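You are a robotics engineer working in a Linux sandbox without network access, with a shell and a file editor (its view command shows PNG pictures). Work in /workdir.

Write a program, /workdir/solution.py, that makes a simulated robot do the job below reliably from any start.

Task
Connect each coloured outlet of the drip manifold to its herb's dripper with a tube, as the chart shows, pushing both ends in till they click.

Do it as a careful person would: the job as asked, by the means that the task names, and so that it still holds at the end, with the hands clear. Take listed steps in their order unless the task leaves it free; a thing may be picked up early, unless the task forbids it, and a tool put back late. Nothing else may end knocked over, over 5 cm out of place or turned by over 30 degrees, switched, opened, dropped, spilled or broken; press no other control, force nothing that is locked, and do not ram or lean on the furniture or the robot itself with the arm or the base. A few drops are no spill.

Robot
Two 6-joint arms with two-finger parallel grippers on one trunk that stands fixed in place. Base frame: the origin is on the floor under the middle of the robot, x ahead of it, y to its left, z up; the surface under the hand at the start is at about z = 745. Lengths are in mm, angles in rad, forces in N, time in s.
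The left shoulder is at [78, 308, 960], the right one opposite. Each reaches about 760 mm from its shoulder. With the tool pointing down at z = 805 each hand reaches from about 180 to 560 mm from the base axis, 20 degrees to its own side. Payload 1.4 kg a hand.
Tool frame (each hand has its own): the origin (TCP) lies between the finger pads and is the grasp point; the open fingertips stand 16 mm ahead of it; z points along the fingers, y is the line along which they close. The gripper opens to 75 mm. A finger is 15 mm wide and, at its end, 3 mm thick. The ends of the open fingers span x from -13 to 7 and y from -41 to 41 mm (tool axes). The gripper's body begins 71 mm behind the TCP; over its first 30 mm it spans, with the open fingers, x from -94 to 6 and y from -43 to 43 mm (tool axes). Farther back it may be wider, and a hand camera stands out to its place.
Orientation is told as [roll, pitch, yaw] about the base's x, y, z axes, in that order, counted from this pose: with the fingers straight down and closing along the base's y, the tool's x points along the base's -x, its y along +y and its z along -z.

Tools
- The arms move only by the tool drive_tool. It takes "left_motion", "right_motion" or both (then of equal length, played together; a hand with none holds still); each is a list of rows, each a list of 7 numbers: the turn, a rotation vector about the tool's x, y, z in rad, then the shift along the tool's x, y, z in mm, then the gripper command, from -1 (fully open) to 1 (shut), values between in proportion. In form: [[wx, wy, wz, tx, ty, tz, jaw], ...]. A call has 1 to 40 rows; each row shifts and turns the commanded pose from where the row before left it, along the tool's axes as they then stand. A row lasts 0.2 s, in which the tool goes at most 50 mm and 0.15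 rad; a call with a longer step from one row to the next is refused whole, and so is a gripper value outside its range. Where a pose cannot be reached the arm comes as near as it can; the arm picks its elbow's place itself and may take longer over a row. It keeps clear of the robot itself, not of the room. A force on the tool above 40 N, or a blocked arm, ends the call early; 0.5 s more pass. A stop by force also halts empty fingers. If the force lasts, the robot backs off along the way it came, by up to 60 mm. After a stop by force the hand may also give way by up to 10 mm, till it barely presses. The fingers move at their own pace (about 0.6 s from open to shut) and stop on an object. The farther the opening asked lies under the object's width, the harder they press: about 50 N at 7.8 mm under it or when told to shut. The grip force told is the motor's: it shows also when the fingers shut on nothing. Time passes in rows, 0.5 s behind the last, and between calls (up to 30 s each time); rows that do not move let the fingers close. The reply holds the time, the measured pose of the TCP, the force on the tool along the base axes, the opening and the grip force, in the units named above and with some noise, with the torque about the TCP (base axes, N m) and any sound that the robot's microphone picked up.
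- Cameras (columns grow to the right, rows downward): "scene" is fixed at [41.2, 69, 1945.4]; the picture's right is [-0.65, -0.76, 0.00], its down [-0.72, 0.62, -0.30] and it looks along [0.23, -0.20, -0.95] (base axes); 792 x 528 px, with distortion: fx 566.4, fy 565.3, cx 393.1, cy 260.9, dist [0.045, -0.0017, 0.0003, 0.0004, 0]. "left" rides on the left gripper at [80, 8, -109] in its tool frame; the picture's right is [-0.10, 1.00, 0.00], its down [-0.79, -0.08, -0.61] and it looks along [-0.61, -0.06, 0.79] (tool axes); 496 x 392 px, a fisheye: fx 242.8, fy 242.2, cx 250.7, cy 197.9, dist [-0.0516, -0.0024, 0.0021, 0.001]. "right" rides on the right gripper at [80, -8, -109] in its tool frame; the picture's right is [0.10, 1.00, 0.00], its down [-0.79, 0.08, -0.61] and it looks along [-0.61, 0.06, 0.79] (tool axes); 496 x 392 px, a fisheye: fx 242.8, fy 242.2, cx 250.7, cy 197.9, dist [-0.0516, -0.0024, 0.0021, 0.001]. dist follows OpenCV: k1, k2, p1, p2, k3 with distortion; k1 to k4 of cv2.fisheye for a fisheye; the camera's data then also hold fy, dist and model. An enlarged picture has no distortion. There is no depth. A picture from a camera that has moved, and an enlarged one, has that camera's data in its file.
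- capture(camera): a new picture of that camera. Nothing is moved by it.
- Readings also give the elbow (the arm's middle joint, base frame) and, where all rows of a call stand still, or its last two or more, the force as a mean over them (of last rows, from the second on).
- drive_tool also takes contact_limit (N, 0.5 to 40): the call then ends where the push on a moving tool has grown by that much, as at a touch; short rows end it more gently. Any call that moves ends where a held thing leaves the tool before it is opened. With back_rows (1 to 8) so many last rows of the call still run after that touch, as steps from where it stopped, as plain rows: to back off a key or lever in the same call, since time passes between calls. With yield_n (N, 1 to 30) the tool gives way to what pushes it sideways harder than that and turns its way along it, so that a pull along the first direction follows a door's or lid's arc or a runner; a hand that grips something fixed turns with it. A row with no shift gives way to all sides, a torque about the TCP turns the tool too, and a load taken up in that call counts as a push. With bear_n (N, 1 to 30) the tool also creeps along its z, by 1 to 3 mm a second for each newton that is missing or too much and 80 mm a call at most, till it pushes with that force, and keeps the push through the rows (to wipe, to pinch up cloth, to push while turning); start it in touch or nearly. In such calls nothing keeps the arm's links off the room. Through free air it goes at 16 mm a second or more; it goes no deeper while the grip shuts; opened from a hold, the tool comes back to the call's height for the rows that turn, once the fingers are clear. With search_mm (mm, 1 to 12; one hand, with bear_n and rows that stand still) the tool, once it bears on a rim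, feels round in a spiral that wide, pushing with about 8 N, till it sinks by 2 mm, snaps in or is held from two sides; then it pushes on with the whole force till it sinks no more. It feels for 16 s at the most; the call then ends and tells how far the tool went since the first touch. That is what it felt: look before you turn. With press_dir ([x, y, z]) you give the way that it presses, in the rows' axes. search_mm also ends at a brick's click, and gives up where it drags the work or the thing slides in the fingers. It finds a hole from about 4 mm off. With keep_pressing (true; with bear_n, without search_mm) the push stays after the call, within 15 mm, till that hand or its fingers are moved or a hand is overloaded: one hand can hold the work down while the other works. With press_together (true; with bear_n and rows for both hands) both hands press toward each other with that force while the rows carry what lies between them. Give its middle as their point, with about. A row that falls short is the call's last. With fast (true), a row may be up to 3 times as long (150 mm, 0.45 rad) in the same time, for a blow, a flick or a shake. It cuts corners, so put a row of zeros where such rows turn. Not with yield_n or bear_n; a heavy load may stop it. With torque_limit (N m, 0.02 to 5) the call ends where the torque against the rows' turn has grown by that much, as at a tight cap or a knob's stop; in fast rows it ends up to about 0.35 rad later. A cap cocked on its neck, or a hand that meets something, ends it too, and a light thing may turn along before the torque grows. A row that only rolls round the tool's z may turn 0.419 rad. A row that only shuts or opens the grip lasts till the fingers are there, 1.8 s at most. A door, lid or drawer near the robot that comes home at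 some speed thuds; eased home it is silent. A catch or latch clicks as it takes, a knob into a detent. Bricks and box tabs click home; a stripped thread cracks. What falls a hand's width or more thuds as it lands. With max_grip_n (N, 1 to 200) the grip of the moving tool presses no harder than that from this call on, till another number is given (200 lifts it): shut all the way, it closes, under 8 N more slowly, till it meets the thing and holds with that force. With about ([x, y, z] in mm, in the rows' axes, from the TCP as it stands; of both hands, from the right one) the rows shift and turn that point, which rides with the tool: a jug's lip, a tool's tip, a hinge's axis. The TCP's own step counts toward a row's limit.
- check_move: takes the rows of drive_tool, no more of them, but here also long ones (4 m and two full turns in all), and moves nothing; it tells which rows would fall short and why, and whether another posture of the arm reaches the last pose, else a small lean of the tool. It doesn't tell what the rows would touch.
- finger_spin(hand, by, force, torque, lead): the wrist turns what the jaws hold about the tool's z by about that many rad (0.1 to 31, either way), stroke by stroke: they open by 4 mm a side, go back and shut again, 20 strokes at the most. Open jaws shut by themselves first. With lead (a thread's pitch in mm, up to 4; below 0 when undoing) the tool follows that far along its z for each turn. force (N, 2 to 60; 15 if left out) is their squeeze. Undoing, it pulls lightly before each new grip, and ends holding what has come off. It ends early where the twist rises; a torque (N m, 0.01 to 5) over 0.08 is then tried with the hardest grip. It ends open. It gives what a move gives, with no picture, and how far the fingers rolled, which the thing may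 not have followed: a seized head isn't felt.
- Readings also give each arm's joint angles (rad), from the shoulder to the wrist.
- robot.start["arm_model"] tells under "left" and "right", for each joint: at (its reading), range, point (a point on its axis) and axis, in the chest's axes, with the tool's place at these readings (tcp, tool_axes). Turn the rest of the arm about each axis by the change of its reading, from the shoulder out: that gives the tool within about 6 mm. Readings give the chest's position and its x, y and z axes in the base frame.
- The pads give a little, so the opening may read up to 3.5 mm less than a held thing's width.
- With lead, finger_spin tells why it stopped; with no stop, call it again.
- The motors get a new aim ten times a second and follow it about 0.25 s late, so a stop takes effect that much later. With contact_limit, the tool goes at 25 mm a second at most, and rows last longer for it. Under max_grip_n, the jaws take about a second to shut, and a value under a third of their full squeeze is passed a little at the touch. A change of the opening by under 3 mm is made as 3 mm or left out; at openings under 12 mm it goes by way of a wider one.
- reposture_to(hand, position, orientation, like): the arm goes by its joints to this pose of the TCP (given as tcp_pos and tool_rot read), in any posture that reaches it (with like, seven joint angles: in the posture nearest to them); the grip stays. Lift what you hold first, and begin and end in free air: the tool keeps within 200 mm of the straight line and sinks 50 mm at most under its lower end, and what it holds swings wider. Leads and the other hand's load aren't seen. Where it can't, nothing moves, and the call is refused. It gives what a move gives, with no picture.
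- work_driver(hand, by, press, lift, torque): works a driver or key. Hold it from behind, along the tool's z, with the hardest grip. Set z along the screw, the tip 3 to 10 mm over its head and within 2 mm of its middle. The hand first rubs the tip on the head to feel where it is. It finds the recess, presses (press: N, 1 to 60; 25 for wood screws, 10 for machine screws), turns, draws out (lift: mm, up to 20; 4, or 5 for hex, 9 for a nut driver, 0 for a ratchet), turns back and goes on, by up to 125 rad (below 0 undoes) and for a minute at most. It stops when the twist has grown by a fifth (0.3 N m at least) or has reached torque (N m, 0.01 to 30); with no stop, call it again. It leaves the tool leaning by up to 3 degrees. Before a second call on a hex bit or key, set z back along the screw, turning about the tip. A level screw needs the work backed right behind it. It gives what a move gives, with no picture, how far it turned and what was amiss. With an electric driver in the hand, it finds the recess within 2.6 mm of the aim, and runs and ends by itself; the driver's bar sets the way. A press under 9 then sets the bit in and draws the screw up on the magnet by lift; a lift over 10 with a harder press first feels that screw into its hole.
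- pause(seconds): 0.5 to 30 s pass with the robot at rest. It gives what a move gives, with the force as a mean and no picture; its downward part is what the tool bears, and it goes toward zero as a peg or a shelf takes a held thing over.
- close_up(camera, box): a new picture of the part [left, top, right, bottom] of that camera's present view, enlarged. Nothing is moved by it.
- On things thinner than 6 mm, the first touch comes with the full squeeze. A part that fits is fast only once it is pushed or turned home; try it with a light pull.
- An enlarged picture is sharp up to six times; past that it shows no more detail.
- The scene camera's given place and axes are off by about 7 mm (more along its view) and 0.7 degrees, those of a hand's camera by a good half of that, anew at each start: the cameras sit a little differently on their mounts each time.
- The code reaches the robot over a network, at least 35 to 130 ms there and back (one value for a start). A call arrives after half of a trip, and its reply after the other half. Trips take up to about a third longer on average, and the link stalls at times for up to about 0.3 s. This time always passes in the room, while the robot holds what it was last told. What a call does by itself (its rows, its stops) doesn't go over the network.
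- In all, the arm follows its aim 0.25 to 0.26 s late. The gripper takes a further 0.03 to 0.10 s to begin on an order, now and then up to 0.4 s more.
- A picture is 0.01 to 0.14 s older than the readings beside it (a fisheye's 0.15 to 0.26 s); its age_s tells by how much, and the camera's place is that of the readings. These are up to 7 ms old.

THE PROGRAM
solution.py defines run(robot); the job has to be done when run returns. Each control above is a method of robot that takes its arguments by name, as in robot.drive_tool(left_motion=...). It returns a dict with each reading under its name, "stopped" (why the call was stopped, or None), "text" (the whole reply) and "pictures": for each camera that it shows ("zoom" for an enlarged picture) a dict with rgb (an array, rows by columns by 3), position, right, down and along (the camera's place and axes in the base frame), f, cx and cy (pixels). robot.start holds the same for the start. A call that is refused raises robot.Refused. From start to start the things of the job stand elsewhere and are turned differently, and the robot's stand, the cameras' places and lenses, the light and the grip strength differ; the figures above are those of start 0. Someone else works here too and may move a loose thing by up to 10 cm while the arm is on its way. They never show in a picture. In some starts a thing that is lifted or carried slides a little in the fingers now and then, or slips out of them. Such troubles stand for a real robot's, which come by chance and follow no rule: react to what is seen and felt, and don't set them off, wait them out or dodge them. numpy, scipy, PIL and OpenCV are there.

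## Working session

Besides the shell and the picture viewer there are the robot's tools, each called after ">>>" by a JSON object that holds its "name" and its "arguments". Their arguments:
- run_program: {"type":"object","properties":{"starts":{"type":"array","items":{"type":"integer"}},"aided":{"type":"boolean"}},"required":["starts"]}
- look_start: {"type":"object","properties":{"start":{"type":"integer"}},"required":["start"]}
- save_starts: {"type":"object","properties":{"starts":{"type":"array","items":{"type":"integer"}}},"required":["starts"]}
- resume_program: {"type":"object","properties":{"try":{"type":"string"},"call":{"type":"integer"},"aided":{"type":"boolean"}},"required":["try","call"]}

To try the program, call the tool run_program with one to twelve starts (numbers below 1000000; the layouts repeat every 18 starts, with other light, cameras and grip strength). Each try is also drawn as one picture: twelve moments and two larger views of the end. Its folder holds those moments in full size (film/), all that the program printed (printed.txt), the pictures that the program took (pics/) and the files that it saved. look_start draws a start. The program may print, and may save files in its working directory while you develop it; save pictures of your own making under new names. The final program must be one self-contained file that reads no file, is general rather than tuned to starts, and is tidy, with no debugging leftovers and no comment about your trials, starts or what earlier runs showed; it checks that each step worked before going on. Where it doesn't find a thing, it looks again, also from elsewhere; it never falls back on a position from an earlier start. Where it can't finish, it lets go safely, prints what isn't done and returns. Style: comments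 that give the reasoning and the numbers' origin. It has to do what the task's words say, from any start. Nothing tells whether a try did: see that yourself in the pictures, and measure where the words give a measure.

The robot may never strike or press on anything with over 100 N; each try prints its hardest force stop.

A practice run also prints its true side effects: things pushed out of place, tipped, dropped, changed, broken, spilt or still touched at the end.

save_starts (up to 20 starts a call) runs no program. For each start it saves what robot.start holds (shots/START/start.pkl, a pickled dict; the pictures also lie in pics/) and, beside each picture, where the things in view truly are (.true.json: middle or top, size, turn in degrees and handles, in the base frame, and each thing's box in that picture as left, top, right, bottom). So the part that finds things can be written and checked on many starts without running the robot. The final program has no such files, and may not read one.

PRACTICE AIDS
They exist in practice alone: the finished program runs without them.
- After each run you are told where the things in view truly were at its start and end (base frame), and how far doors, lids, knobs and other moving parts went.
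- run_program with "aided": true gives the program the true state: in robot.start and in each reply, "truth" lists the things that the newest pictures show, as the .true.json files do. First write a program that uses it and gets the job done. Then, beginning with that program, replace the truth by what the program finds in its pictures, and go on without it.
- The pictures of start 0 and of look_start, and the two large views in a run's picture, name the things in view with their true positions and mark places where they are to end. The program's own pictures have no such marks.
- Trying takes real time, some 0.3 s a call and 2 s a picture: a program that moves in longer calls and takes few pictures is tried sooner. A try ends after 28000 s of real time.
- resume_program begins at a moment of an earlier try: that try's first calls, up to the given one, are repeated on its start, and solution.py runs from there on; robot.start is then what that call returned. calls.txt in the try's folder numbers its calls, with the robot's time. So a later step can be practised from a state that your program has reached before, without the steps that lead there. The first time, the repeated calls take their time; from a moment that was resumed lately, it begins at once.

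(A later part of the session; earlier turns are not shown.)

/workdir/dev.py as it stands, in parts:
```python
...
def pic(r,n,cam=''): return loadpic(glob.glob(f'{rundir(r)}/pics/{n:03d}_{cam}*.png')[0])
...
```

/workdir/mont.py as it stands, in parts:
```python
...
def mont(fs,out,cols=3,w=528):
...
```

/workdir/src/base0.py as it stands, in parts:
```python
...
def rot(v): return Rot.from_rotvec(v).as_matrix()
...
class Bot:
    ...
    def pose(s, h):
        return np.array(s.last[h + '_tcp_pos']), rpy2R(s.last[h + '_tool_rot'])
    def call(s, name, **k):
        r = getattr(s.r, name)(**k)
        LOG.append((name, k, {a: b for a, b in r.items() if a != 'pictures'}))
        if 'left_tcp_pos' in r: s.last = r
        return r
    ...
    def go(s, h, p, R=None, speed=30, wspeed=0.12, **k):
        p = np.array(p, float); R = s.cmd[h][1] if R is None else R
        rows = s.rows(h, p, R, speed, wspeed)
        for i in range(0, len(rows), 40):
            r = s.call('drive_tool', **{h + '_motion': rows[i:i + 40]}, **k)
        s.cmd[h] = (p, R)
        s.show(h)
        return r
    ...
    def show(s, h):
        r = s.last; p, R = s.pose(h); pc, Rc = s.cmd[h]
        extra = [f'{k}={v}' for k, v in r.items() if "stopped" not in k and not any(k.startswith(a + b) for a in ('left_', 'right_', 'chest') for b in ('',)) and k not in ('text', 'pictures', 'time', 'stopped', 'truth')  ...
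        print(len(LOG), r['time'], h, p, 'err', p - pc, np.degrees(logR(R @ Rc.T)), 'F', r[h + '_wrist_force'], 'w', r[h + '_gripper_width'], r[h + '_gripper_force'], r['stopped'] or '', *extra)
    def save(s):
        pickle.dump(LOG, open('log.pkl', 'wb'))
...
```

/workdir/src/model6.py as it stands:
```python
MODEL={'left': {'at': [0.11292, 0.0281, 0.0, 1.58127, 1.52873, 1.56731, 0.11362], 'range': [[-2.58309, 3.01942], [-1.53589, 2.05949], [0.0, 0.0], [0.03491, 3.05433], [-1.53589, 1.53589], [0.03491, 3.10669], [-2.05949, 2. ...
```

View /workdir/start0/pics/000_scene.png

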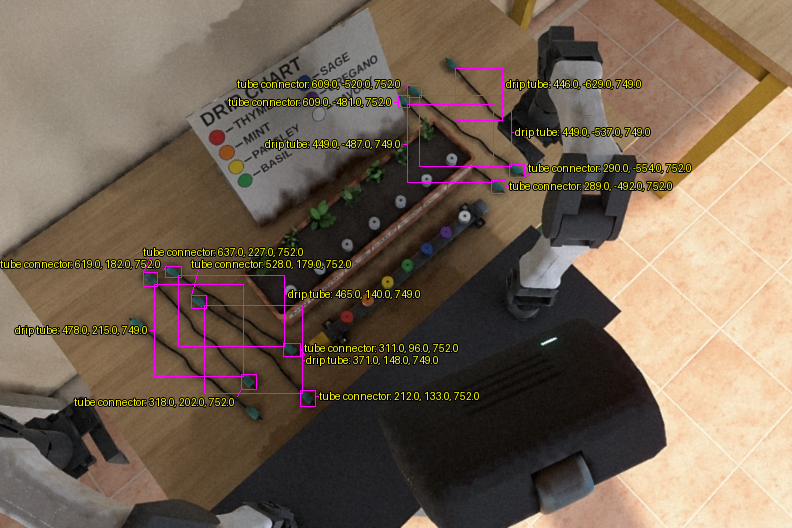

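```bash
cd /workdir; ls runs/010_start6/pics | grep png; ls runs/008_start6/pics | grep png | tr '\n' ' '; python mont.py 010 4 390; cat runs/008_start6/printed.txt | cut -c1-200
```

```text
049_zoom.png
050_zoom.png
054_zoom.png
055_zoom.png
057_zoom.png
058_zoom.png
061_zoom.png
062_zoom.png
064_zoom.png
065_zoom.png
068_zoom.png
069_zoom.png
039_zoom.png 040_zoom.png 043_zoom.png 044_zoom.png 046_zoom.png 047_zoom.png 049_zoom.png 050_zoom.png 053_zoom.png 054_zoom.png 2 33.2 left [363.4 216.3 827. ] err [ 0.  -0.3  0. ] [-0.   -0.   -0.11] F [-2.8, 0.6, 1.4] w 13.3 8.6 
3 35.1 left [369.1 214.9 829.2] err [ 5.7 -1.7  2.2] [ 4.19 14.77 -0.09] F [1.9, 0.3, -3.9] w 13.3 8.5 
[-0.012, -0.819, -0.281]
6 37.3 left [371.4 214.5 829.9] err [ 8.  -2.1  2.9] [ 8.77 29.85  0.01] F [-0.8, 0.3, -2.0] w 13.3 8.4 
[-0.007, -0.544, -0.283]
9 39.5 left [374.5 213.3 830.7] err [11.1 -3.3  3.7] [13.45 44.84 -0.12] F [-0.2, 1.2, -1.7] w 13.3 8.9 
[-0.003, -0.27, -0.288]
12 40.8 left [374.7 213.7 830.7] err [11.3 -2.9  3.7] [13.44 45.14 -0.05] F [-1.1, 0.6, -1.8] w 12.6 53.4 
15 46.6 left [374.7 213.8 826.5] err [11.3 -2.8 -0.5] [13.46 44.89  0.03] F [-6.0, 1.2, 28.8] w 12.6 52.7 
[-0.002, -0.269, -0.286]
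```

View /workdir/v/a.png

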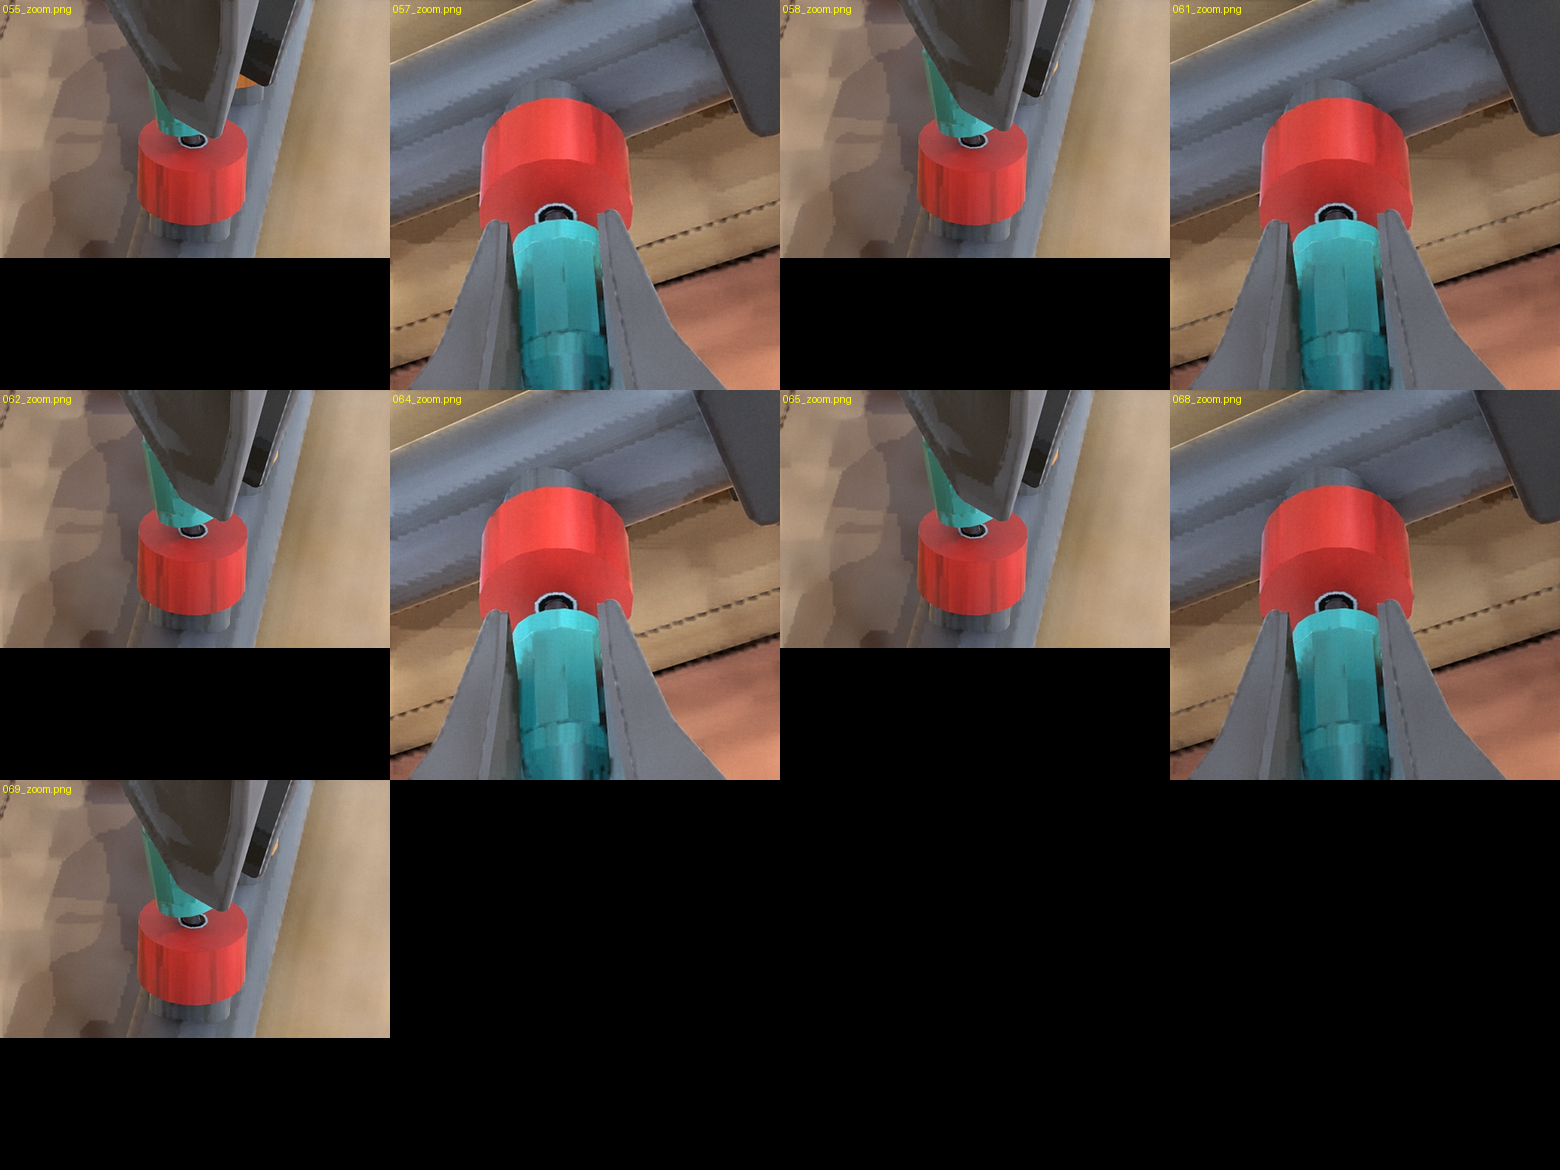

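```bash
cd /workdir; python - <<'E'
import json,glob
t=json.load(open(glob.glob('shots/6/pics/*scene*.true.json')[0]))
print({k:v for k,v in t.items() if k!='things'}); print(t['things'][:3]); print([x for x in t['things'] if 'conn' in x['name']][:2])
E
cat runs/008_start6/calls.txt | tail -16; ls runs/003_start6/pics runs/004_start6/pics runs/005_start6/pics | grep png | tr '\n' ' '; cat runs/008_start6/pics/049_zoom.json
```

```text
{'time_s': 0.0}
[{'name': 'drip tube', 'centre': [478.0, 364.0, 749.0], 'corners': [[619.0, 366.0, 752.0], [619.0, 366.0, 752.0], [337.0, 360.0, 752.0], [337.0, 360.0, 752.0]], 'top_z': 753.0, 'box': [216, 381, 451, 415]}, {'name': 'tube connector', 'centre': [318.0, 360.0, 752.0], 'size': [14.0, 14.0, 40.0], 'yaw': -89.0, 'tilt': 90, 'foot_top_z': [744.0, 760.0], 'box': [451, 407, 487, 422]}, {'name': 'tube connector', 'centre': [638.0, 367.0, 752.0], 'size': [14.0, 14.0, 40.0], 'yaw': -89.0, 'tilt': 90, 'foot_top_z': [744.0, 760.0], 'box': [185, 375, 218, 389]}]
[{'name': 'tube connector', 'centre': [318.0, 360.0, 752.0], 'size': [14.0, 14.0, 40.0], 'yaw': -89.0, 'tilt': 90, 'foot_top_z': [744.0, 760.0], 'box': [451, 407, 487, 422]}, {'name': 'tube connector', 'centre': [638.0, 367.0, 752.0], 'size': [14.0, 14.0, 40.0], 'yaw': -89.0, 'tilt': 90, 'foot_top_z': [744.0, 760.0], 'box': [185, 375, 218, 389]}]
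29 33.2 s drive_tool
30 35.1 s drive_tool
31 35.2 s close_up
32 35.3 s close_up
33 37.3 s drive_tool
34 37.4 s close_up
35 37.5 s close_up
36 39.5 s drive_tool
37 39.5 s close_up
38 39.6 s close_up
39 40.8 s drive_tool
40 40.9 s close_up
41 41.0 s close_up
42 46.6 s drive_tool
43 46.6 s close_up
44 46.7 s close_up
000_left.png 000_right.png 000_scene.png 004_left.png 005_zoom.png 007_left.png 010_right.png 015_left.png 017_left.png 018_zoom.png 034_left.png 035_zoom.png 038_left.png 039_zoom.png 042_left.png 043_scene.png 045_scene.png 047_scene.png 048_left.png 000_left.png 000_right.png 000_scene.png 005_left.png 006_zoom.png 008_zoom.png 009_zoom.png 011_zoom.png 012_zoom.png 015_zoom.png 016_zoom.png 018_scene.png 019_left.png 021_scene.png 022_left.png 023_zoom.png 024_zoom.png 029_zoom.png 030_zoom.png 033_zoom.png 034_zoom.png 037_zoom.png 038_zoom.png 040_zoom.png 041_zoom.png 042_scene.png {"position": [275.0, 250.9, 915.4], "right": [0.373, 0.9276, 0.0206], "down": [0.5527, -0.24, 0.7981], "along": [0.7452, -0.2863, -0.6022], "f": 1014.8, "cx": 204.2, "cy": 400.1, "age_s": 0.207}
```

```bash
cd /workdir; cat > exp.py <<'E'
def run(robot):
    b = Bot.__new__(Bot); b.r=robot; b.jaw={'left':1,'right':-1}; h='left'; m=MODEL[h]
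    b.call('pause',seconds=0.5); b.cmd={h:b.pose(h)}; b.show(h)
    def look():
        r=b.call('close_up',camera=h,box=[200,110,320,240]); print([{k:v for k,v in t.items() if k in('centre','yaw','tilt','foot_top_z')} for t in r.get('truth',[]) if 'conn' in t['name']])
        b.call('close_up',camera='scene',box=[392,272,478,336])
    look()
    p,R=b.pose(h)
    b.go(h,p+[0,0,16],R,speed=5); look()
    b.call('capture',camera=h)
    b.save()
E
cat src/base0.py src/model6.py exp.py > solution.py
```

```text
(no output)
```

>>> {"name": "resume_program", "arguments": {"try": "008_start6", "call": 39, "aided": true}}

```text
start 6: the program ran to its end; ended at 44 s after 7 calls; force stops 0; side effects: drip tube a is still touched; drip tube is still touched; picture: runs/011_start6/film.png
truly, at the start (base frame, mm): drip tube middle [478.0, 364.0, 749.0]; tube connector middle [318.0, 360.0, 752.0], turned -89.0 degrees; tube connector middle [638.0, 367.0, 752.0], turned -89.0 degrees; drip tube middle [556.0, -234.0, 749.0]; tube connector middle [396.0, -226.0, 752.0], turned -94.0 degrees; tube connector middle [716.0, -240.0, 752.0], turned -93.0 degrees; drip tube middle [465.0, 410.0, 749.0]; tube connector middle [305.0, 415.0, 752.0], turned -92.0 degrees; tube connector middle [625.0, 407.0, 752.0], turned -92.0 degrees; drip tube middle [562.0, -324.0, 749.0]; tube connector middle [402.0, -322.0, 752.0], turned -91.0 degrees; tube connector middle [723.0, -326.0, 752.0], turned -91.0 degrees; drip tube middle [525.0, 428.0, 749.0]; tube connector middle [365.0, 424.0, 752.0], turned -90.0 degrees; tube connector middle [685.0, 430.0, 752.0], turned -89.0 degrees; drip tube middle [518.0, -387.0, 749.0]
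truly, at the end (base frame, mm): drip tube middle [473.0, 277.0, 839.0]; tube connector middle [375.0, 218.0, 824.0], turned -101.0 degrees; tube connector middle [542.0, 384.0, 762.0], turned -29.0 degrees; drip tube middle [556.0, -234.0, 749.0]; tube connector middle [396.0, -226.0, 752.0], turned -94.0 degrees; tube connector middle [716.0, -240.0, 752.0], turned -93.0 degrees; drip tube middle [465.0, 410.0, 749.0]; tube connector middle [305.0, 415.0, 752.0], turned -92.0 degrees; tube connector middle [625.0, 407.0, 752.0], turned -92.0 degrees; drip tube middle [562.0, -324.0, 749.0]; tube connector middle [402.0, -322.0, 752.0], turned -91.0 degrees; tube connector middle [723.0, -326.0, 752.0], turned -91.0 degrees; drip tube middle [525.0, 428.0, 749.0]; tube connector middle [365.0, 424.0, 752.0], turned -90.0 degrees; tube connector middle [685.0, 430.0, 752.0], turned -89.0 degrees; drip tube middle [518.0, -387.0, 749.0]
1 41.9 left [374.7 213.6 830.6] err [0. 0. 0.] [0. 0. 0.] F [0.2, 0.2, -1.4] w 12.6 52.8 
[{'centre': [382.0, 216.0, 812.0], 'yaw': -101.0, 'tilt': 11, 'foot_top_z': [790.0, 833.0]}, {'centre': [544.0, 386.0, 761.0], 'yaw': -24.0, 'tilt': 39, 'foot_top_z': [741.0, 781.0]}, {'centre': [396.0, -226.0, 752.0], 'yaw': -94.0, 'tilt': 90, 'foot_top_z': [744.0, 760.0]}, {'centre': [716.0, -240.0, 752.0], 'yaw': -93.0, 'tilt': 90, 'foot_top_z': [744.0, 760.0]}, {'centre': [305.0, 415.0, 752.0], 'yaw': -92.0, 'tilt': 90, 'foot_top_z': [745.0, 759.0]}, {'centre': [625.0, 407.0, 752.0], 'yaw': -92.0, 'tilt': 90, 'foot_top_z': [745.0, 759.0]}, {'centre': [402.0, -322.0, 752.0], 'yaw': -91.0, 'tilt': 90, 'foot_top_z': [745.0, 759.0]}, {'centre': [723.0, -326.0, 752.0], 'yaw': -91.0, 'tilt': 90, 'foot_top_z': [745.0, 759.0]}, {'centre': [365.0, 424.0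, 752.0], 'yaw': -90.0, 'tilt': 90, 'foot_top_z': [745.0, 759.0]}, {'centre': [685.0, 430.0, 752.0], 'yaw': -89.0, 'tilt': 90, 'foot_top_z': [745.0, 759.0]}]
4 43.5 left [370.2 214.7 843.8] err [-4.5  1.1 -2.8] [ 0.29  1.17 -0.01] F [0.3, 1.4, -1.0] w 12.6 53.2 
[{'centre': [376.0, 217.0, 824.0], 'yaw': -101.0, 'tilt': 12, 'foot_top_z': [803.0, 846.0]}, {'centre': [542.0, 384.0, 761.0], 'yaw': -29.0, 'tilt': 37, 'foot_top_z': [741.0, 782.0]}, {'centre': [396.0, -226.0, 752.0], 'yaw': -94.0, 'tilt': 90, 'foot_top_z': [744.0, 760.0]}, {'centre': [716.0, -240.0, 752.0], 'yaw': -93.0, 'tilt': 90, 'foot_top_z': [744.0, 760.0]}, {'centre': [305.0, 415.0, 752.0], 'yaw': -92.0, 'tilt': 90, 'foot_top_z': [745.0, 759.0]}, {'centre': [625.0, 407.0, 752.0], 'yaw': -92.0, 'tilt': 90, 'foot_top_z': [745.0, 759.0]}, {'centre': [402.0, -322.0, 752.0], 'yaw': -91.0, 'tilt': 90, 'foot_top_z': [745.0, 759.0]}, {'centre': [723.0, -326.0, 752.0], 'yaw': -91.0, 'tilt': 90, 'foot_top_z': [745.0, 759.0]}, {'centre': [365.0, 424.0, 752.0], 'yaw': -90.0, 'tilt': 90, 'foot_top_z': [745.0, 759.0]}, {'centre': [685.0, 430.0, 752.0], 'yaw': -89.0, 'tilt': 90, 'foot_top_z': [745.0, 759.0]}]
```

```bash
cd /workdir; cat > exp.py <<'E'
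def run(robot):
    b = Bot.__new__(Bot); b.r=robot; b.jaw={'left':1,'right':-1}; h='left'; m=MODEL[h]
    b.call('pause',seconds=0.5); b.cmd={h:b.pose(h)}; b.show(h)
    def look():
        r=b.call('close_up',camera=h,box=[200,110,320,240]); t=min([t for t in r['truth'] if 'conn' in t['name']],key=lambda t:np.linalg.norm(np.array(t['centre'])-[380,216,820]))
        print('   truth',t['centre'],t['yaw'],t.get('tilt'))
        y=np.radians(t['yaw']+90); s=np.radians(t.get('tilt',0))
        return np.array(t['centre']), np.array([np.cos(y)*np.sin(s),np.sin(y)*np.sin(s),np.cos(s)])
    p,R=b.pose(h)
    b.go(h,p+[0,0,16],R,speed=5)
    for i in range(3):
        c,u=look(); Q=rot(np.cross(u,[0,0,1])); pc,Rc=b.cmd[h]; p,R=b.pose(h)
        b.go(h,pc+(np.array([379.3,216.5,822])-(p+Q@(c-p))),Q@Rc,speed=5)
    look(); b.call('close_up',camera='scene',box=[402,282,468,326])
    R=b.pose(h)[1]; d=(R.T@[0,0,-1]).tolist()
    r=b.call('drive_tool',left_motion=[[0,0,0,0,0,0,1]]*5,bear_n=26,press_dir=d,search_mm=4); b.show(h); print(r['text'][-400:])
    look(); b.call('close_up',camera='scene',box=[402,282,468,326])
    b.save()
E
cat src/base0.py src/model6.py exp.py > solution.py
```

```text
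(no output)
```

>>> {"name": "resume_program", "arguments": {"try": "008_start6", "call": 39, "aided": true}}

```text
start 6: the program ran to its end; ended at 56 s after 13 calls; force stops 0; side effects: drip tube a is still touched; drip tube is still touched; picture: runs/012_start6/film.png
truly, at the start (base frame, mm): drip tube middle [478.0, 364.0, 749.0]; tube connector middle [318.0, 360.0, 752.0], turned -89.0 degrees; tube connector middle [638.0, 367.0, 752.0], turned -89.0 degrees; drip tube middle [556.0, -234.0, 749.0]; tube connector middle [396.0, -226.0, 752.0], turned -94.0 degrees; tube connector middle [716.0, -240.0, 752.0], turned -93.0 degrees; drip tube middle [465.0, 410.0, 749.0]; tube connector middle [305.0, 415.0, 752.0], turned -92.0 degrees; tube connector middle [625.0, 407.0, 752.0], turned -92.0 degrees; drip tube middle [562.0, -324.0, 749.0]; tube connector middle [402.0, -322.0, 752.0], turned -91.0 degrees; tube connector middle [723.0, -326.0, 752.0], turned -91.0 degrees; drip tube middle [525.0, 428.0, 749.0]; tube connector middle [365.0, 424.0, 752.0], turned -90.0 degrees; tube connector middle [685.0, 430.0, 752.0], turned -89.0 degrees; drip tube middle [518.0, -387.0, 749.0]
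truly, at the end (base frame, mm): drip tube middle [483.0, 275.0, 827.0]; tube connector middle [421.0, 207.0, 776.0], turned -97.0 degrees; tube connector middle [533.0, 391.0, 761.0], turned 4.0 degrees; drip tube middle [556.0, -234.0, 749.0]; tube connector middle [396.0, -226.0, 752.0], turned -94.0 degrees; tube connector middle [716.0, -240.0, 752.0], turned -93.0 degrees; drip tube middle [465.0, 410.0, 749.0]; tube connector middle [305.0, 415.0, 752.0], turned -92.0 degrees; tube connector middle [625.0, 407.0, 752.0], turned -92.0 degrees; drip tube middle [562.0, -324.0, 749.0]; tube connector middle [402.0, -322.0, 752.0], turned -91.0 degrees; tube connector middle [723.0, -326.0, 752.0], turned -91.0 degrees; drip tube middle [525.0, 428.0, 749.0]; tube connector middle [365.0, 424.0, 752.0], turned -90.0 degrees; tube connector middle [685.0, 430.0, 752.0], turned -89.0 degrees; drip tube middle [518.0, -387.0, 749.0]
1 41.9 left [374.7 213.6 830.6] err [0. 0. 0.] [0. 0. 0.] F [0.2, 0.2, -1.4] w 12.6 52.8 
2 43.3 left [369.7 214.2 841.1] err [-5.   0.6 -5.5] [ 0.45  1.72 -0.13] F [2.8, -0.5, -1.5] w 12.6 52.8 
   truth [376.0, 218.0, 823.0] -101.0 12
4 44.4 left [367.  215.6 842.7] err [-7.45  2.81 -1.38] [0.54 2.11 0.18] F [1.7, -0.3, 0.2] w 12.6 53.7 
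   truth [377.0, 218.0, 824.0] -100.0 5
6 45.2 left [366.8 215.7 839.1] err [-8.38  4.13 -2.09] [0.88 2.33 0.2 ] F [-1.9, -0.3, -0.7] w 12.6 52.4 
   truth [378.0, 217.0, 821.0] -99.0 8
8 46.3 left [365.4 214.  838.6] err [-8.7   2.56 -1.91] [0.63 2.33 0.08] F [2.0, 0.8, -0.8] w 12.6 53.1 
   truth [379.0, 216.0, 821.0] -99.0 14
11 55.7 left [404.4 205.4 789.8] err [ 30.3   -6.04 -50.71] [-1.1  -7.36  0.21] F [1.4, 0.3, 4.3] w 12.9 53.1  the left tool went since the first touch=[35.4, -7.3, -42.6]
ue: [0.0, -0.03, -0.02]
right_gripper_width: 75.1
right_gripper_force: 0.1
right_joint angles: [0.002, 0.051, 0.0, 1.885, 1.201, 1.578, 0.0]
right_elbow: [93.1, -299.9, 1224.1]
left joints allow a turn about the tool's z of: [2.094, -2.094]
the left tool went since the first touch: [35.4, -7.3, -42.6]
chest position: [0.1, 0.1, 960.0]
chest axes: [[1.0, 0.0, 0.0], [0.0, 1.0, 0.0], [0.0, 0.0, 1.0]]
   truth [421.0, 207.0, 776.0] -97.0 15
```

```bash
cd /workdir; ls runs/011_start6/pics runs/012_start6/pics | grep png | tr '\n' ' '; python - <<'E'
exec(open('dev.py').read())
import glob
a=sorted(glob.glob('runs/011_start6/pics/*.png')); b=sorted(glob.glob('runs/012_start6/pics/*.png'))
mont([a[2],a[4],a[3],b[1],b[3],b[4]],'v/a.png',3,520)
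E
```

```text
052_zoom.png 053_zoom.png 056_zoom.png 057_zoom.png 058_left.png 054_zoom.png 056_zoom.png 058_zoom.png 060_zoom.png 061_zoom.png 064_zoom.png 065_zoom.png 
```

View /workdir/v/a.png

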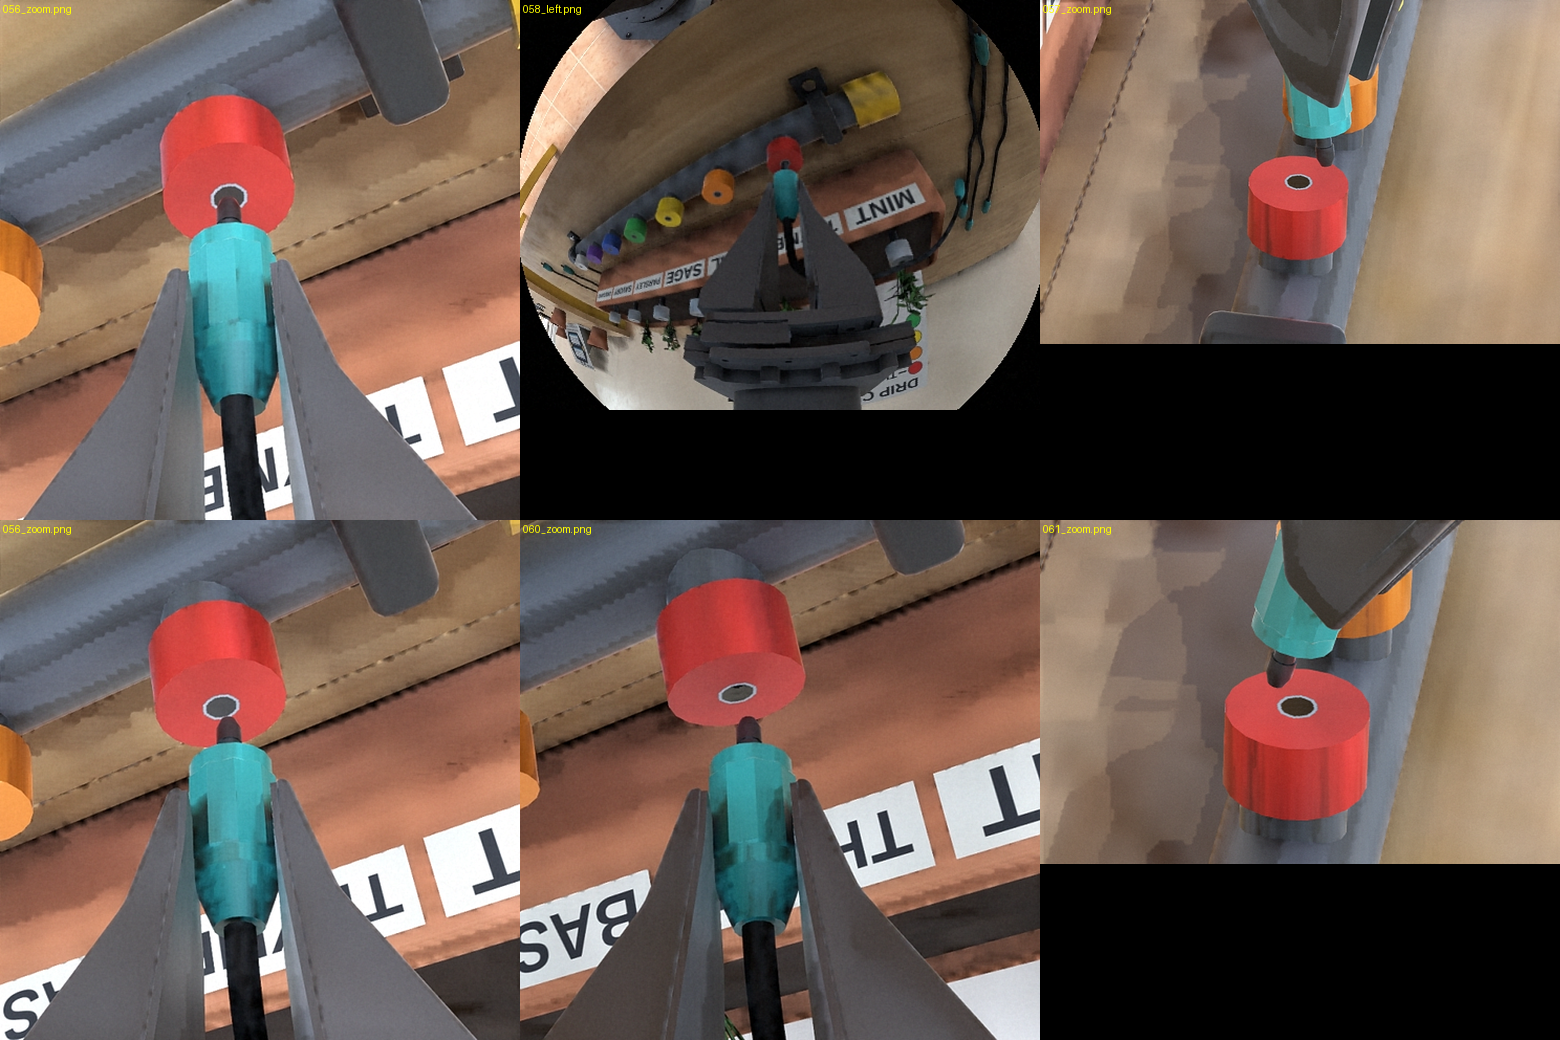

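```bash
cd /workdir; python - <<'E'
exec(open('dev.py').read())
a=pic(11,56)['rgb'][170:420,150:310]; b=pic(12,60)['rgb'][170:420,140:300]
c=pic(12,61)['rgb']; print(c.shape); c=c[60:435,290:530]
mont([a,b,c],'v/a.png',3,500)
E
```

```text
(524, 792, 3)
```

View /workdir/v/a.png

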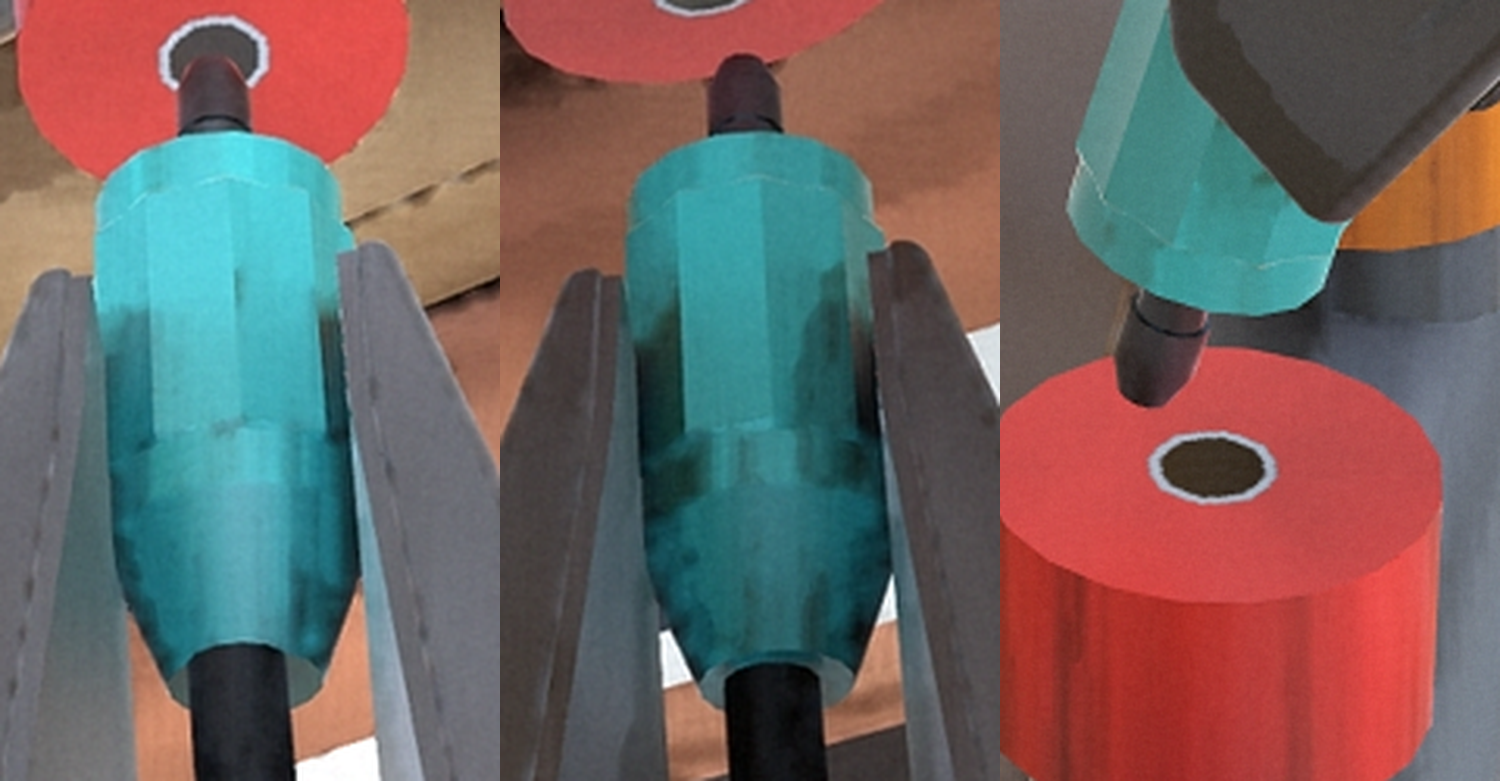

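```bash
cd /workdir; cat > src/a_geom.py <<'E'
import itertools

import cv2
import numpy as np
from PIL import Image, ImageDraw, ImageFont
from scipy.optimize import linear_sum_assignment
from scipy.spatial.transform import Rotation

EX, EY, UP = np.eye(3)
DEG = np.pi / 180
HANDS = ('left', 'right')


# ---------------------------------------------------------------- geometry

def unit(v):
    v = np.asarray(v, float)
    return v / (np.linalg.norm(v, axis=-1, keepdims=True) + 1e-12)


def norm(v):
    return float(np.linalg.norm(v))


def cross(a, b):
    """Cross product of two plain vectors (numpy's own is slow for these)."""
    return np.array([a[1] * b[2] - a[2] * b[1], a[2] * b[0] - a[0] * b[2], a[0] * b[1] - a[1] * b[0]])


def rot(v):
    """Rotation matrix of a rotation vector."""
    angle = norm(v)
    x, y, z = np.asarray(v, float) / (angle + 1e-15)
    k = np.array([[0, -z, y], [z, 0, -x], [-y, x, 0]])
    return np.eye(3) + np.sin(angle) * k + (1 - np.cos(angle)) * k @ k


def rotvec(R):
    return Rotation.from_matrix(R).as_rotvec()


def angle_between(a, b):
    return float(np.arctan2(norm(cross(a, b)), np.dot(a, b)))


def turn_onto(a, b):
    """The least rotation that takes direction a to direction b."""
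    return rot(unit(cross(a, b)) * angle_between(a, b))


def heading(azimuth):
    return np.array([np.cos(azimuth), np.sin(azimuth), 0.])


def azimuth_of(v):
    return float(np.arctan2(v[1], v[0]))


def wrap(angle):
    return (angle + np.pi) % (2 * np.pi) - np.pi


def tool_axes(yaw, lean=0.):
    """Tool pointing down with its camera behind the heading yaw; lean swings the fingertips toward that heading."""
    return rot(UP * yaw) @ rot(-EY * lean) @ np.diag([-1., 1., -1.])


# ---------------------------------------------------------------- arm kinematics

JOINTS = [0, 1, 3, 4, 5, 6]                  # the third of the seven readings is a joint that this arm lacks
WRIST = np.array([-44., 0., -166.5])         # where the last two axes meet, in tool axes (from arm_model)
SHOULDER_OUT, UPPER_ARM, FOREARM, FOREARM_RISE, WRIST_LINK = 20., 264., 245., 60., 73.7   # from arm_model


class Kinematics:
    """One arm: base turn, three parallel pitch joints, wrist swing and wrist roll."""

    def __init__(self, start, hand):
        model = start['arm_model'][hand]
        self.base = np.array(start['chest position']) + [*model['point'][0][:2], model['point'][1][2]]
        self.side = -np.sign(model['axis'][0][2])          # the two arms are mirror images
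        self.low, self.high = np.array(model['range'])[JOINTS].T

    def chain(self, q):
        """TCP, tool axes, and a point on each joint's axis with that axis."""
        out = heading(-self.side * q[0])
        across = cross(UP, out)
        link = lambda a: np.sin(a) * out + np.cos(a) * UP
        shoulder = self.base + SHOULDER_OUT * out
        elbow = shoulder + UPPER_ARM * link(q[1])
        pitch = elbow + FOREARM * link(q[1] + q[2]) + FOREARM_RISE * link(q[1] + q[2] - np.pi / 2)
        last, swing = link(q[1] + q[2] + q[3]), link(q[1] + q[2] + q[3] - np.pi / 2)
        wrist = pitch + WRIST_LINK * last
        z = rot(swing * self.side * (q[4] - np.pi / 2)) @ last
        x = rot(-z * self.side * q[5]) @ -swing
        R = np.stack([x, cross(z, x), z], 1)
        points = np.array([self.base, shoulder, elbow, pitch, wrist, wrist])
        axes = np.array([-self.side * UP, across, across, across, self.side * swing, -self.side * z])
        return wrist - R @ WRIST, R, points, axes

    def pose(self, q):
        return self.chain(q)[:2]

    def joints(self, p, R):
        """Joint angles for a tool pose, elbow up; None if it is too far away."""
        wrist = p + R @ WRIST - self.base
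        azimuth = azimuth_of(wrist)
        out = heading(azimuth)
        x, z = R[:, 0], R[:, 2]
        total = np.arctan2(z @ out, z[2]) % (2 * np.pi)
        last = np.sin(total) * out + np.cos(total) * UP
        swing = -np.cos(total) * out + np.sin(total) * UP
        pitch = wrist - WRIST_LINK * last - SHOULDER_OUT * out
        reach, fore = norm(pitch), np.hypot(FOREARM, FOREARM_RISE)
        bend = (reach ** 2 - UPPER_ARM ** 2 - fore ** 2) / (2 * UPPER_ARM * fore)
        if abs(bend) >= 1:
            return None
        bend = np.arccos(bend)
        shoulder = np.arctan2(pitch @ out, pitch[2]) - np.arctan2(fore * np.sin(bend), UPPER_ARM + fore * np.cos(bend))
        elbow = bend + np.arctan2(FOREARM_RISE, FOREARM)
        return np.array([-self.side * azimuth, shoulder, elbow, total - shoulder - elbow,
                         np.pi / 2 + self.side * np.arctan2(cross(last, z) @ swing, last @ z),
                         -self.side * np.arctan2(cross(-swing, x) @ z, -swing @ x)])

    def margin(self, p, R):
        """How far (rad) the nearest joint stays from its limit; a nearly straight elbow counts as a limit."""
        q = self.joints(p, R)
        if q is None:
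            return -1.
        return float(min(np.min(q - self.low), np.min(self.high - q), q[2] - 0.5))
E
cat > dev.py <<'E'
import sys,glob,json,pickle,time,os
for _f in sorted(glob.glob('/workdir/src/[a-y]_*.py')): exec(compile(open(_f).read(),_f,'exec'))
np.set_printoptions(precision=2, suppress=True, linewidth=170)
from mont import mont
def start(s): return pickle.load(open(f'/workdir/shots/{s}/start.pkl','rb'))
def rundir(r): return sorted(glob.glob('/workdir/runs/*'))[-1] if r=='last' else glob.glob(f'/workdir/runs/{int(r):03d}_*')[0]
def loadpic(f):
    c=json.load(open(f[:-4]+'.json'))
    for k in ('position','right','down','along','dist'):
        if k in c: c[k]=np.array(c[k],float)
    c['rgb']=np.array(Image.open(f).convert('RGB')); return c
def pic(r,n,cam=''): return loadpic(glob.glob(f'{rundir(r)}/pics/{n:03d}_{cam}*.png')[0])
def truth(s):
    C={}
    for f in glob.glob(f'/workdir/shots/{s}/pics/*.true.json'):
        for t in json.load(open(f))['things']:
            if t['name']=='tube connector': C[tuple(t['centre'])]=t['yaw']
    return C
def log(r): return pickle.load(open(rundir(r)+'/log.pkl','rb'))
def rpy2R(r): return Rotation.from_euler('xyz', r).as_matrix() @ np.diag([-1.,1,-1])
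E
python - <<'E'
exec(open('dev.py').read())
for s in range(18):
    st=start(s); o=[]
    for h in HANDS:
        k=Kinematics(st,h); q=np.array(st[h+'_joint angles'])[JOINTS]; p,R=k.pose(q); Rm=rpy2R(st[h+'_tool_rot'])
        o+=[p-st[h+'_tcp_pos'],rotvec(R@Rm.T)/DEG,norm(k.joints(p,R)-q)]
    print(s,st['chest position'],np.round(st['chest axes'][0],4),*o[:2],round(o[2],5),*o[3:5],round(o[5],5))
print(list(st.keys())); print(k.low,k.high)
L=log(8)+log(12)
k=Kinematics(start(6),'left')
for n,a,r in L:
    if 'left_tcp_pos' in r:
        q=np.array(r['left_joint angles'])[JOINTS]; p,R=k.pose(q); print(p-r['left_tcp_pos'],rotvec(R@rpy2R(r['left_tool_rot']).T)/DEG)
E
```

```text
0 [0.1, 0.1, 960.0] [ 1. -0.  0.] [ 0.26 -0.12  0.45] [ 0.11 -0.14  0.  ] 0.0 [ 0.2   0.12 -0.02] [0.02 0.   0.11] 0.0
1 [-0.1, 0.1, 960.0] [ 1. -0.  0.] [-0.26  0.43 -0.12] [0.05 0.07 0.  ] 0.0 [-0.02  0.24  0.01] [ 0.06 -0.04 -0.06] 0.0
2 [-0.0, 0.2, 960.1] [ 1. -0.  0.] [-0.07  0.12  0.37] [-0.02 -0.01  0.  ] 0.0 [0.31 0.52 0.37] [0.   0.04 0.  ] 0.0
3 [-0.1, 0.1, 960.2] [ 1. -0.  0.] [0.04 0.12 0.3 ] [ 0.04 -0.1   0.  ] 0.0 [ 0.06 -0.05  0.54] [-0.01  0.04 -0.01] 0.0
4 [0.0, -0.1, 959.8] [ 1. -0.  0.] [-0.49 -0.29  0.27] [-0.08 -0.01  0.  ] 0.0 [ 0.08 -0.14 -0.26] [0.04 0.1  0.11] 0.0
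5 [0.0, -0.0, 960.1] [ 1. -0.  0.] [0.12 0.2  0.21] [ 0.04 -0.02  0.  ] 0.0 [0.18 0.23 0.05] [ 0.01 -0.04 -0.  ] 0.0
6 [0.1, 0.1, 960.0] [ 1. -0.  0.] [-0.06  0.12  0.06] [-0.07  0.05 -0.  ] 0.0 [-0.07  0.7  -0.28] [-0.04  0.02  0.17] 0.0
7 [-0.1, -0.0, 960.2] [ 1. -0.  0.] [-0.09 -0.16  0.73] [-0.05  0.01  0.  ] 0.0 [0.19 0.19 0.33] [-0.1  -0.    0.11] 0.0
8 [-0.1, 0.1, 959.9] [ 1. -0.  0.] [-0.09  0.35  0.42] [-0.   -0.04 -0.  ] 0.0 [-0.25  0.23  0.4 ] [ 0.09  0.04 -0.  ] 0.0
9 [-0.0, -0.0, 959.8] [ 1. -0.  0.] [ 0.1   0.2  -0.18] [ 0.   -0.04  0.12] 0.0 [ 0.31  0.18 -0.11] [-0.01 -0.07  0.  ] 0.0
10 [-0.2, -0.1, 960.0] [ 1. -0.  0.] [-0.53 -0.11  0.07] [-0.04 -0.05 -0.06] 0.0 [-0.32  0.4   0.07] [ 0.08 -0.07  0.05] 0.0
11 [-0.0, 0.1, 960.3] [ 1. -0.  0.] [0.07 0.1  0.42] [-0.   -0.04 -0.  ] 0.0 [ 0.04 -0.16  0.61] [-0.07 -0.04  0.11] 0.0
12 [-0.0, -0.1, 960.3] [ 1. -0.  0.] [ 0.06 -0.47  0.34] [-0.04 -0.05  0.  ] 0.0 [-0.03 -0.27  0.55] [-0.07 -0.08 -0.06] 0.0
13 [-0.2, 0.2, 960.1] [ 1. -0.  0.] [ 0.12 -0.08  0.49] [-0.04 -0.15 -0.11] 0.0 [-0.01  0.65  0.61] [0.1  0.03 0.  ] 0.0
14 [-0.1, 0.1, 960.1] [ 1. -0.  0.] [-0.1   0.39  0.03] [0.12 0.03 0.  ] 0.0 [-0.35  0.06 -0.03] [-0.04  0.   -0.  ] 0.0
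15 [-0.0, -0.1, 960.0] [ 1. -0.  0.] [ 0.15 -0.55 -0.22] [-0.01 -0.02  0.  ] 0.0 [0.03 0.08 0.32] [0.06 0.01 0.06] 0.0
16 [0.2, 0.2, 959.8] [ 1. -0.  0.] [0.35 0.2  0.19] [ 0.01 -0.14  0.  ] 0.0 [ 0.28  0.03 -0.12] [-0.03  0.03 -0.  ] 0.0
17 [0.0, -0.0, 960.0] [ 1. -0.  0.] [-0.28  0.08 -0.25] [-0.05  0.05  0.06] 0.0 [ 0.2  -0.45  0.18] [-0.02 -0.02 -0.  ] 0.0
['stopped', 'text', 'time', 'left_tcp_pos', 'left_tool_rot', 'left_wrist_force', 'left_torque', 'left_gripper_width', 'left_gripper_force', 'left_joint angles', 'left_elbow', 'right_tcp_pos', 'right_tool_rot', 'right_wrist_force', 'right_torque', 'right_gripper_width', 'right_gripper_force', 'right_joint angles', 'right_elbow', 'chest position', 'chest axes', 'pictures', 'arm_model']
[-2.58 -1.54  0.03 -1.54  0.03 -2.06] [3.02 2.06 3.05 1.54 3.11 2.06]
[0.1  0.02 0.19] [-0.    0.01 -0.01]
[-0.19 -0.26 -0.1 ] [ 0.01  0.06 -0.01]
[-0.12  0.33  0.22] [ 0.01 -0.    0.08]
[ 0.11 -0.28  0.47] [-0.03 -0.04 -0.08]
[-0.22 -0.47  0.21] [-0.04 -0.03 -0.05]
[-0.05 -0.29 -0.15] [ 0.02  0.01 -0.03]
[0.06 0.6  0.19] [0.03 0.01 0.08]
[-0.05 -0.19 -0.05] [ 0.02  0.01 -0.03]
[ 0.11  0.19 -0.21] [-0.06  0.03  0.07]
[ 0.11 -0.05  0.39] [-0.   -0.14 -0.07]
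[-0.2   0.03 -0.06] [0.01 0.04 0.01]
[0.53 0.15 0.57] [-0.13 -0.09  0.01]
[0.15 0.21 0.31] [ 0.04 -0.01 -0.  ]
```

```bash
cd /workdir; mkdir -p old; mv src/base0.py src/fit0.py src/rig0.py src/model6.py old/; cat > src/b_cam.py <<'E'


# ---------------------------------------------------------------- pictures

class View:
    """A picture with its camera's place, axes and lens."""

    def __init__(self, picture):
        self.rgb = np.ascontiguousarray(picture['rgb'])
        self.position = np.array(picture['position'], float)
        u, _, vt = np.linalg.svd(np.stack([picture[k] for k in ('right', 'down', 'along')], 1))
        self.axes = u @ vt
        self.focal = np.array([picture['f'], picture.get('fy', picture['f'])], float)
        self.centre = np.array([picture['cx'], picture['cy']], float)
        self.dist = np.array(picture['dist'], float) if 'dist' in picture else None
        self.fisheye = picture.get('model') == 'fisheye'
        self.size = np.array(self.rgb.shape[1::-1])
        self.soft = cv2.GaussianBlur(self.rgb.astype(np.float32), (0, 0), 0.7)

    def project(self, points):
        local = (np.asarray(points, float) - self.position) @ self.axes
        xy, z, d = local[..., :2], local[..., 2:], self.dist
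        if self.fisheye:
            r = np.linalg.norm(xy, axis=-1, keepdims=True) + 1e-9
            t = np.minimum(np.arctan2(r, z), 1.6)
            xy = xy / r * t * (1 + t ** 2 * (d[0] + t ** 2 * (d[1] + t ** 2 * (d[2] + t ** 2 * d[3]))))
        else:
            xy = xy / np.maximum(z, 1.)
            if d is not None:
                r2 = np.minimum((xy ** 2).sum(-1, keepdims=True), 2.)
                xy = xy * (1 + r2 * (d[0] + r2 * d[1]) + 2 * (xy @ d[[3, 2]])[..., None]) + r2 * d[[3, 2]]
        return xy * self.focal + self.centre

    def rays(self, pixels):
        xy = (np.atleast_2d(pixels) - self.centre) / self.focal
        if self.dist is not None:
            undo = cv2.fisheye.undistortPoints if self.fisheye else cv2.undistortPoints
            xy = undo(xy[:, None], np.eye(3), self.dist).reshape(-1, 2)
        return unit(np.c_[xy, np.ones(len(xy))] @ self.axes.T)

    def on_level(self, pixels, z):
        """Where the rays of these pixels meet the level plane at height z."""
        rays = self.rays(pixels)
        return self.position + rays * (z - self.position[2]) / np.minimum(rays[:, 2:], -1e-3)

    def shows(self, points, border=3):
        """Which points fall inside the picture; a fisheye is black beyond about 63 degrees off its axis."""
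        pixels = self.project(points)
        ahead = unit(np.asarray(points, float) - self.position) @ self.axes[:, 2] > np.cos(61 * DEG)
        return ahead & np.all((pixels >= border) & (pixels <= self.size - 1 - border), -1)

    def pixels_per_mm(self, point):
        return self.focal[0] / norm(point - self.position)

    def sample(self, pixels, image=None):
        grid = np.asarray(pixels, np.float32)
        flat = grid if grid.ndim == 3 else grid.reshape(-1, 1, 2)
        out = cv2.remap(self.soft if image is None else image, flat, None, cv2.INTER_LINEAR,
                        borderMode=cv2.BORDER_REPLICATE)
        return out.reshape(grid.shape[:-1] + out.shape[2:])

    def flatten(self, corner, right, down, columns, rows, image=None):
        """A plane seen square-on: right and down are the steps in mm from one pixel to the next."""
        i, j = np.meshgrid(np.arange(columns), np.arange(rows))
        return self.sample(self.project(corner + i[..., None] * right + j[..., None] * down), image)
E
cat > src/z_dbg.py <<'E'

import pickle, time as _time
np.set_printoptions(precision=1, suppress=True, linewidth=200)
LOG = []
class Spy:
    def __init__(s, robot, pics=True):
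        s._r = robot; s.start = robot.start; s.Refused = robot.Refused; s._pics = pics
        LOG.append(('start', {}, dict(robot.start)))
    def __getattr__(s, name):
        def f(**k):
            r = getattr(s._r, name)(**k)
            LOG.append((name, k, {a: b for a, b in r.items() if s._pics or a != 'pictures'}))
            return r
        return f
def save_log(): pickle.dump(LOG, open('log.pkl', 'wb'))
E
cat > exp.py <<'E'
def rpy2R(r): return Rotation.from_euler('xyz', r).as_matrix() @ np.diag([-1.,1,-1])
def run(robot):
    robot=Spy(robot); st=robot.start; rng=np.random.default_rng(1)
    rig={288:(292,-186)}.get(int(st['left_tcp_pos'][0]),(330,118))
    for h in HANDS:
        k=Kinematics(st,h); aim=(np.array(st[h+'_tcp_pos']),rpy2R(st[h+'_tool_rot'])); q0=k.joints(*aim); home=q0
        def swing(q1,jaw):
            nonlocal aim,q0
            n=1
            while True:
                path=[aim]+[k.pose(q0+(q1-q0)*t) for t in np.arange(1,n+1)/n]
                rows=[[*rotvec(a[1].T@b[1]),*(a[1].T@(b[0]-a[0])),jaw] for a,b in zip(path,path[1:])]
                if max(norm(r[:3]) for r in rows)<0.14 and max(norm(r[3:6]) for r in rows)<45: break
                n+=1
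            r=robot.drive_tool(**{h+'_motion':[[float(x) for x in r] for r in rows]}); aim=path[-1]; q0=q1
            q=np.array(r[h+'_joint angles'])[JOINTS]
            if r['stopped'] or any('reach' in x for x in r):
                print('stopped',r['stopped'],[x for x in r if 'reach' in x]); aim=(np.array(r[h+'_tcp_pos']),rpy2R(r[h+'_tool_rot'])); q0=k.joints(*aim)
            return r
        n=0
        for t in range(400):
            i=rng.integers(-3,4); drip=rng.random()<0.4; yaw=rng.uniform(-95,95)*DEG; lean=rng.uniform(-5,35)*DEG
            p=np.array([rig[0]+107*drip,rig[1]+i*(75 if drip else 56),(890 if drip else 850)+(rng.random()<0.3)*70]); R=tool_axes(yaw,lean)
            if k.margin(p,R)<0.1 or k.margin(p+UP*60,R)<0.05 or p[0]+(R@WRIST)[0]<200: continue
            mid=k.pose((q0+k.joints(p+UP*60,R))/2)[0]
            if mid[2]<880: continue
            jaw=float(rng.choice([-1,0.66]))
            swing(k.joints(p+UP*60,R),jaw); swing(k.joints(p,R),jaw); robot.capture(camera=h); swing(k.joints(p+UP*60,R),jaw); n+=1
            if n>=16: break
        swing(home,-1)
    save_log()
E
cat src/[a-y]_*.py src/z_dbg.py exp.py > solution.py; python -c "
exec(open('dev.py').read())
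print(start(13)['left_tcp_pos'])"
```

```text
[251.7, 302.4, 980.7]
```

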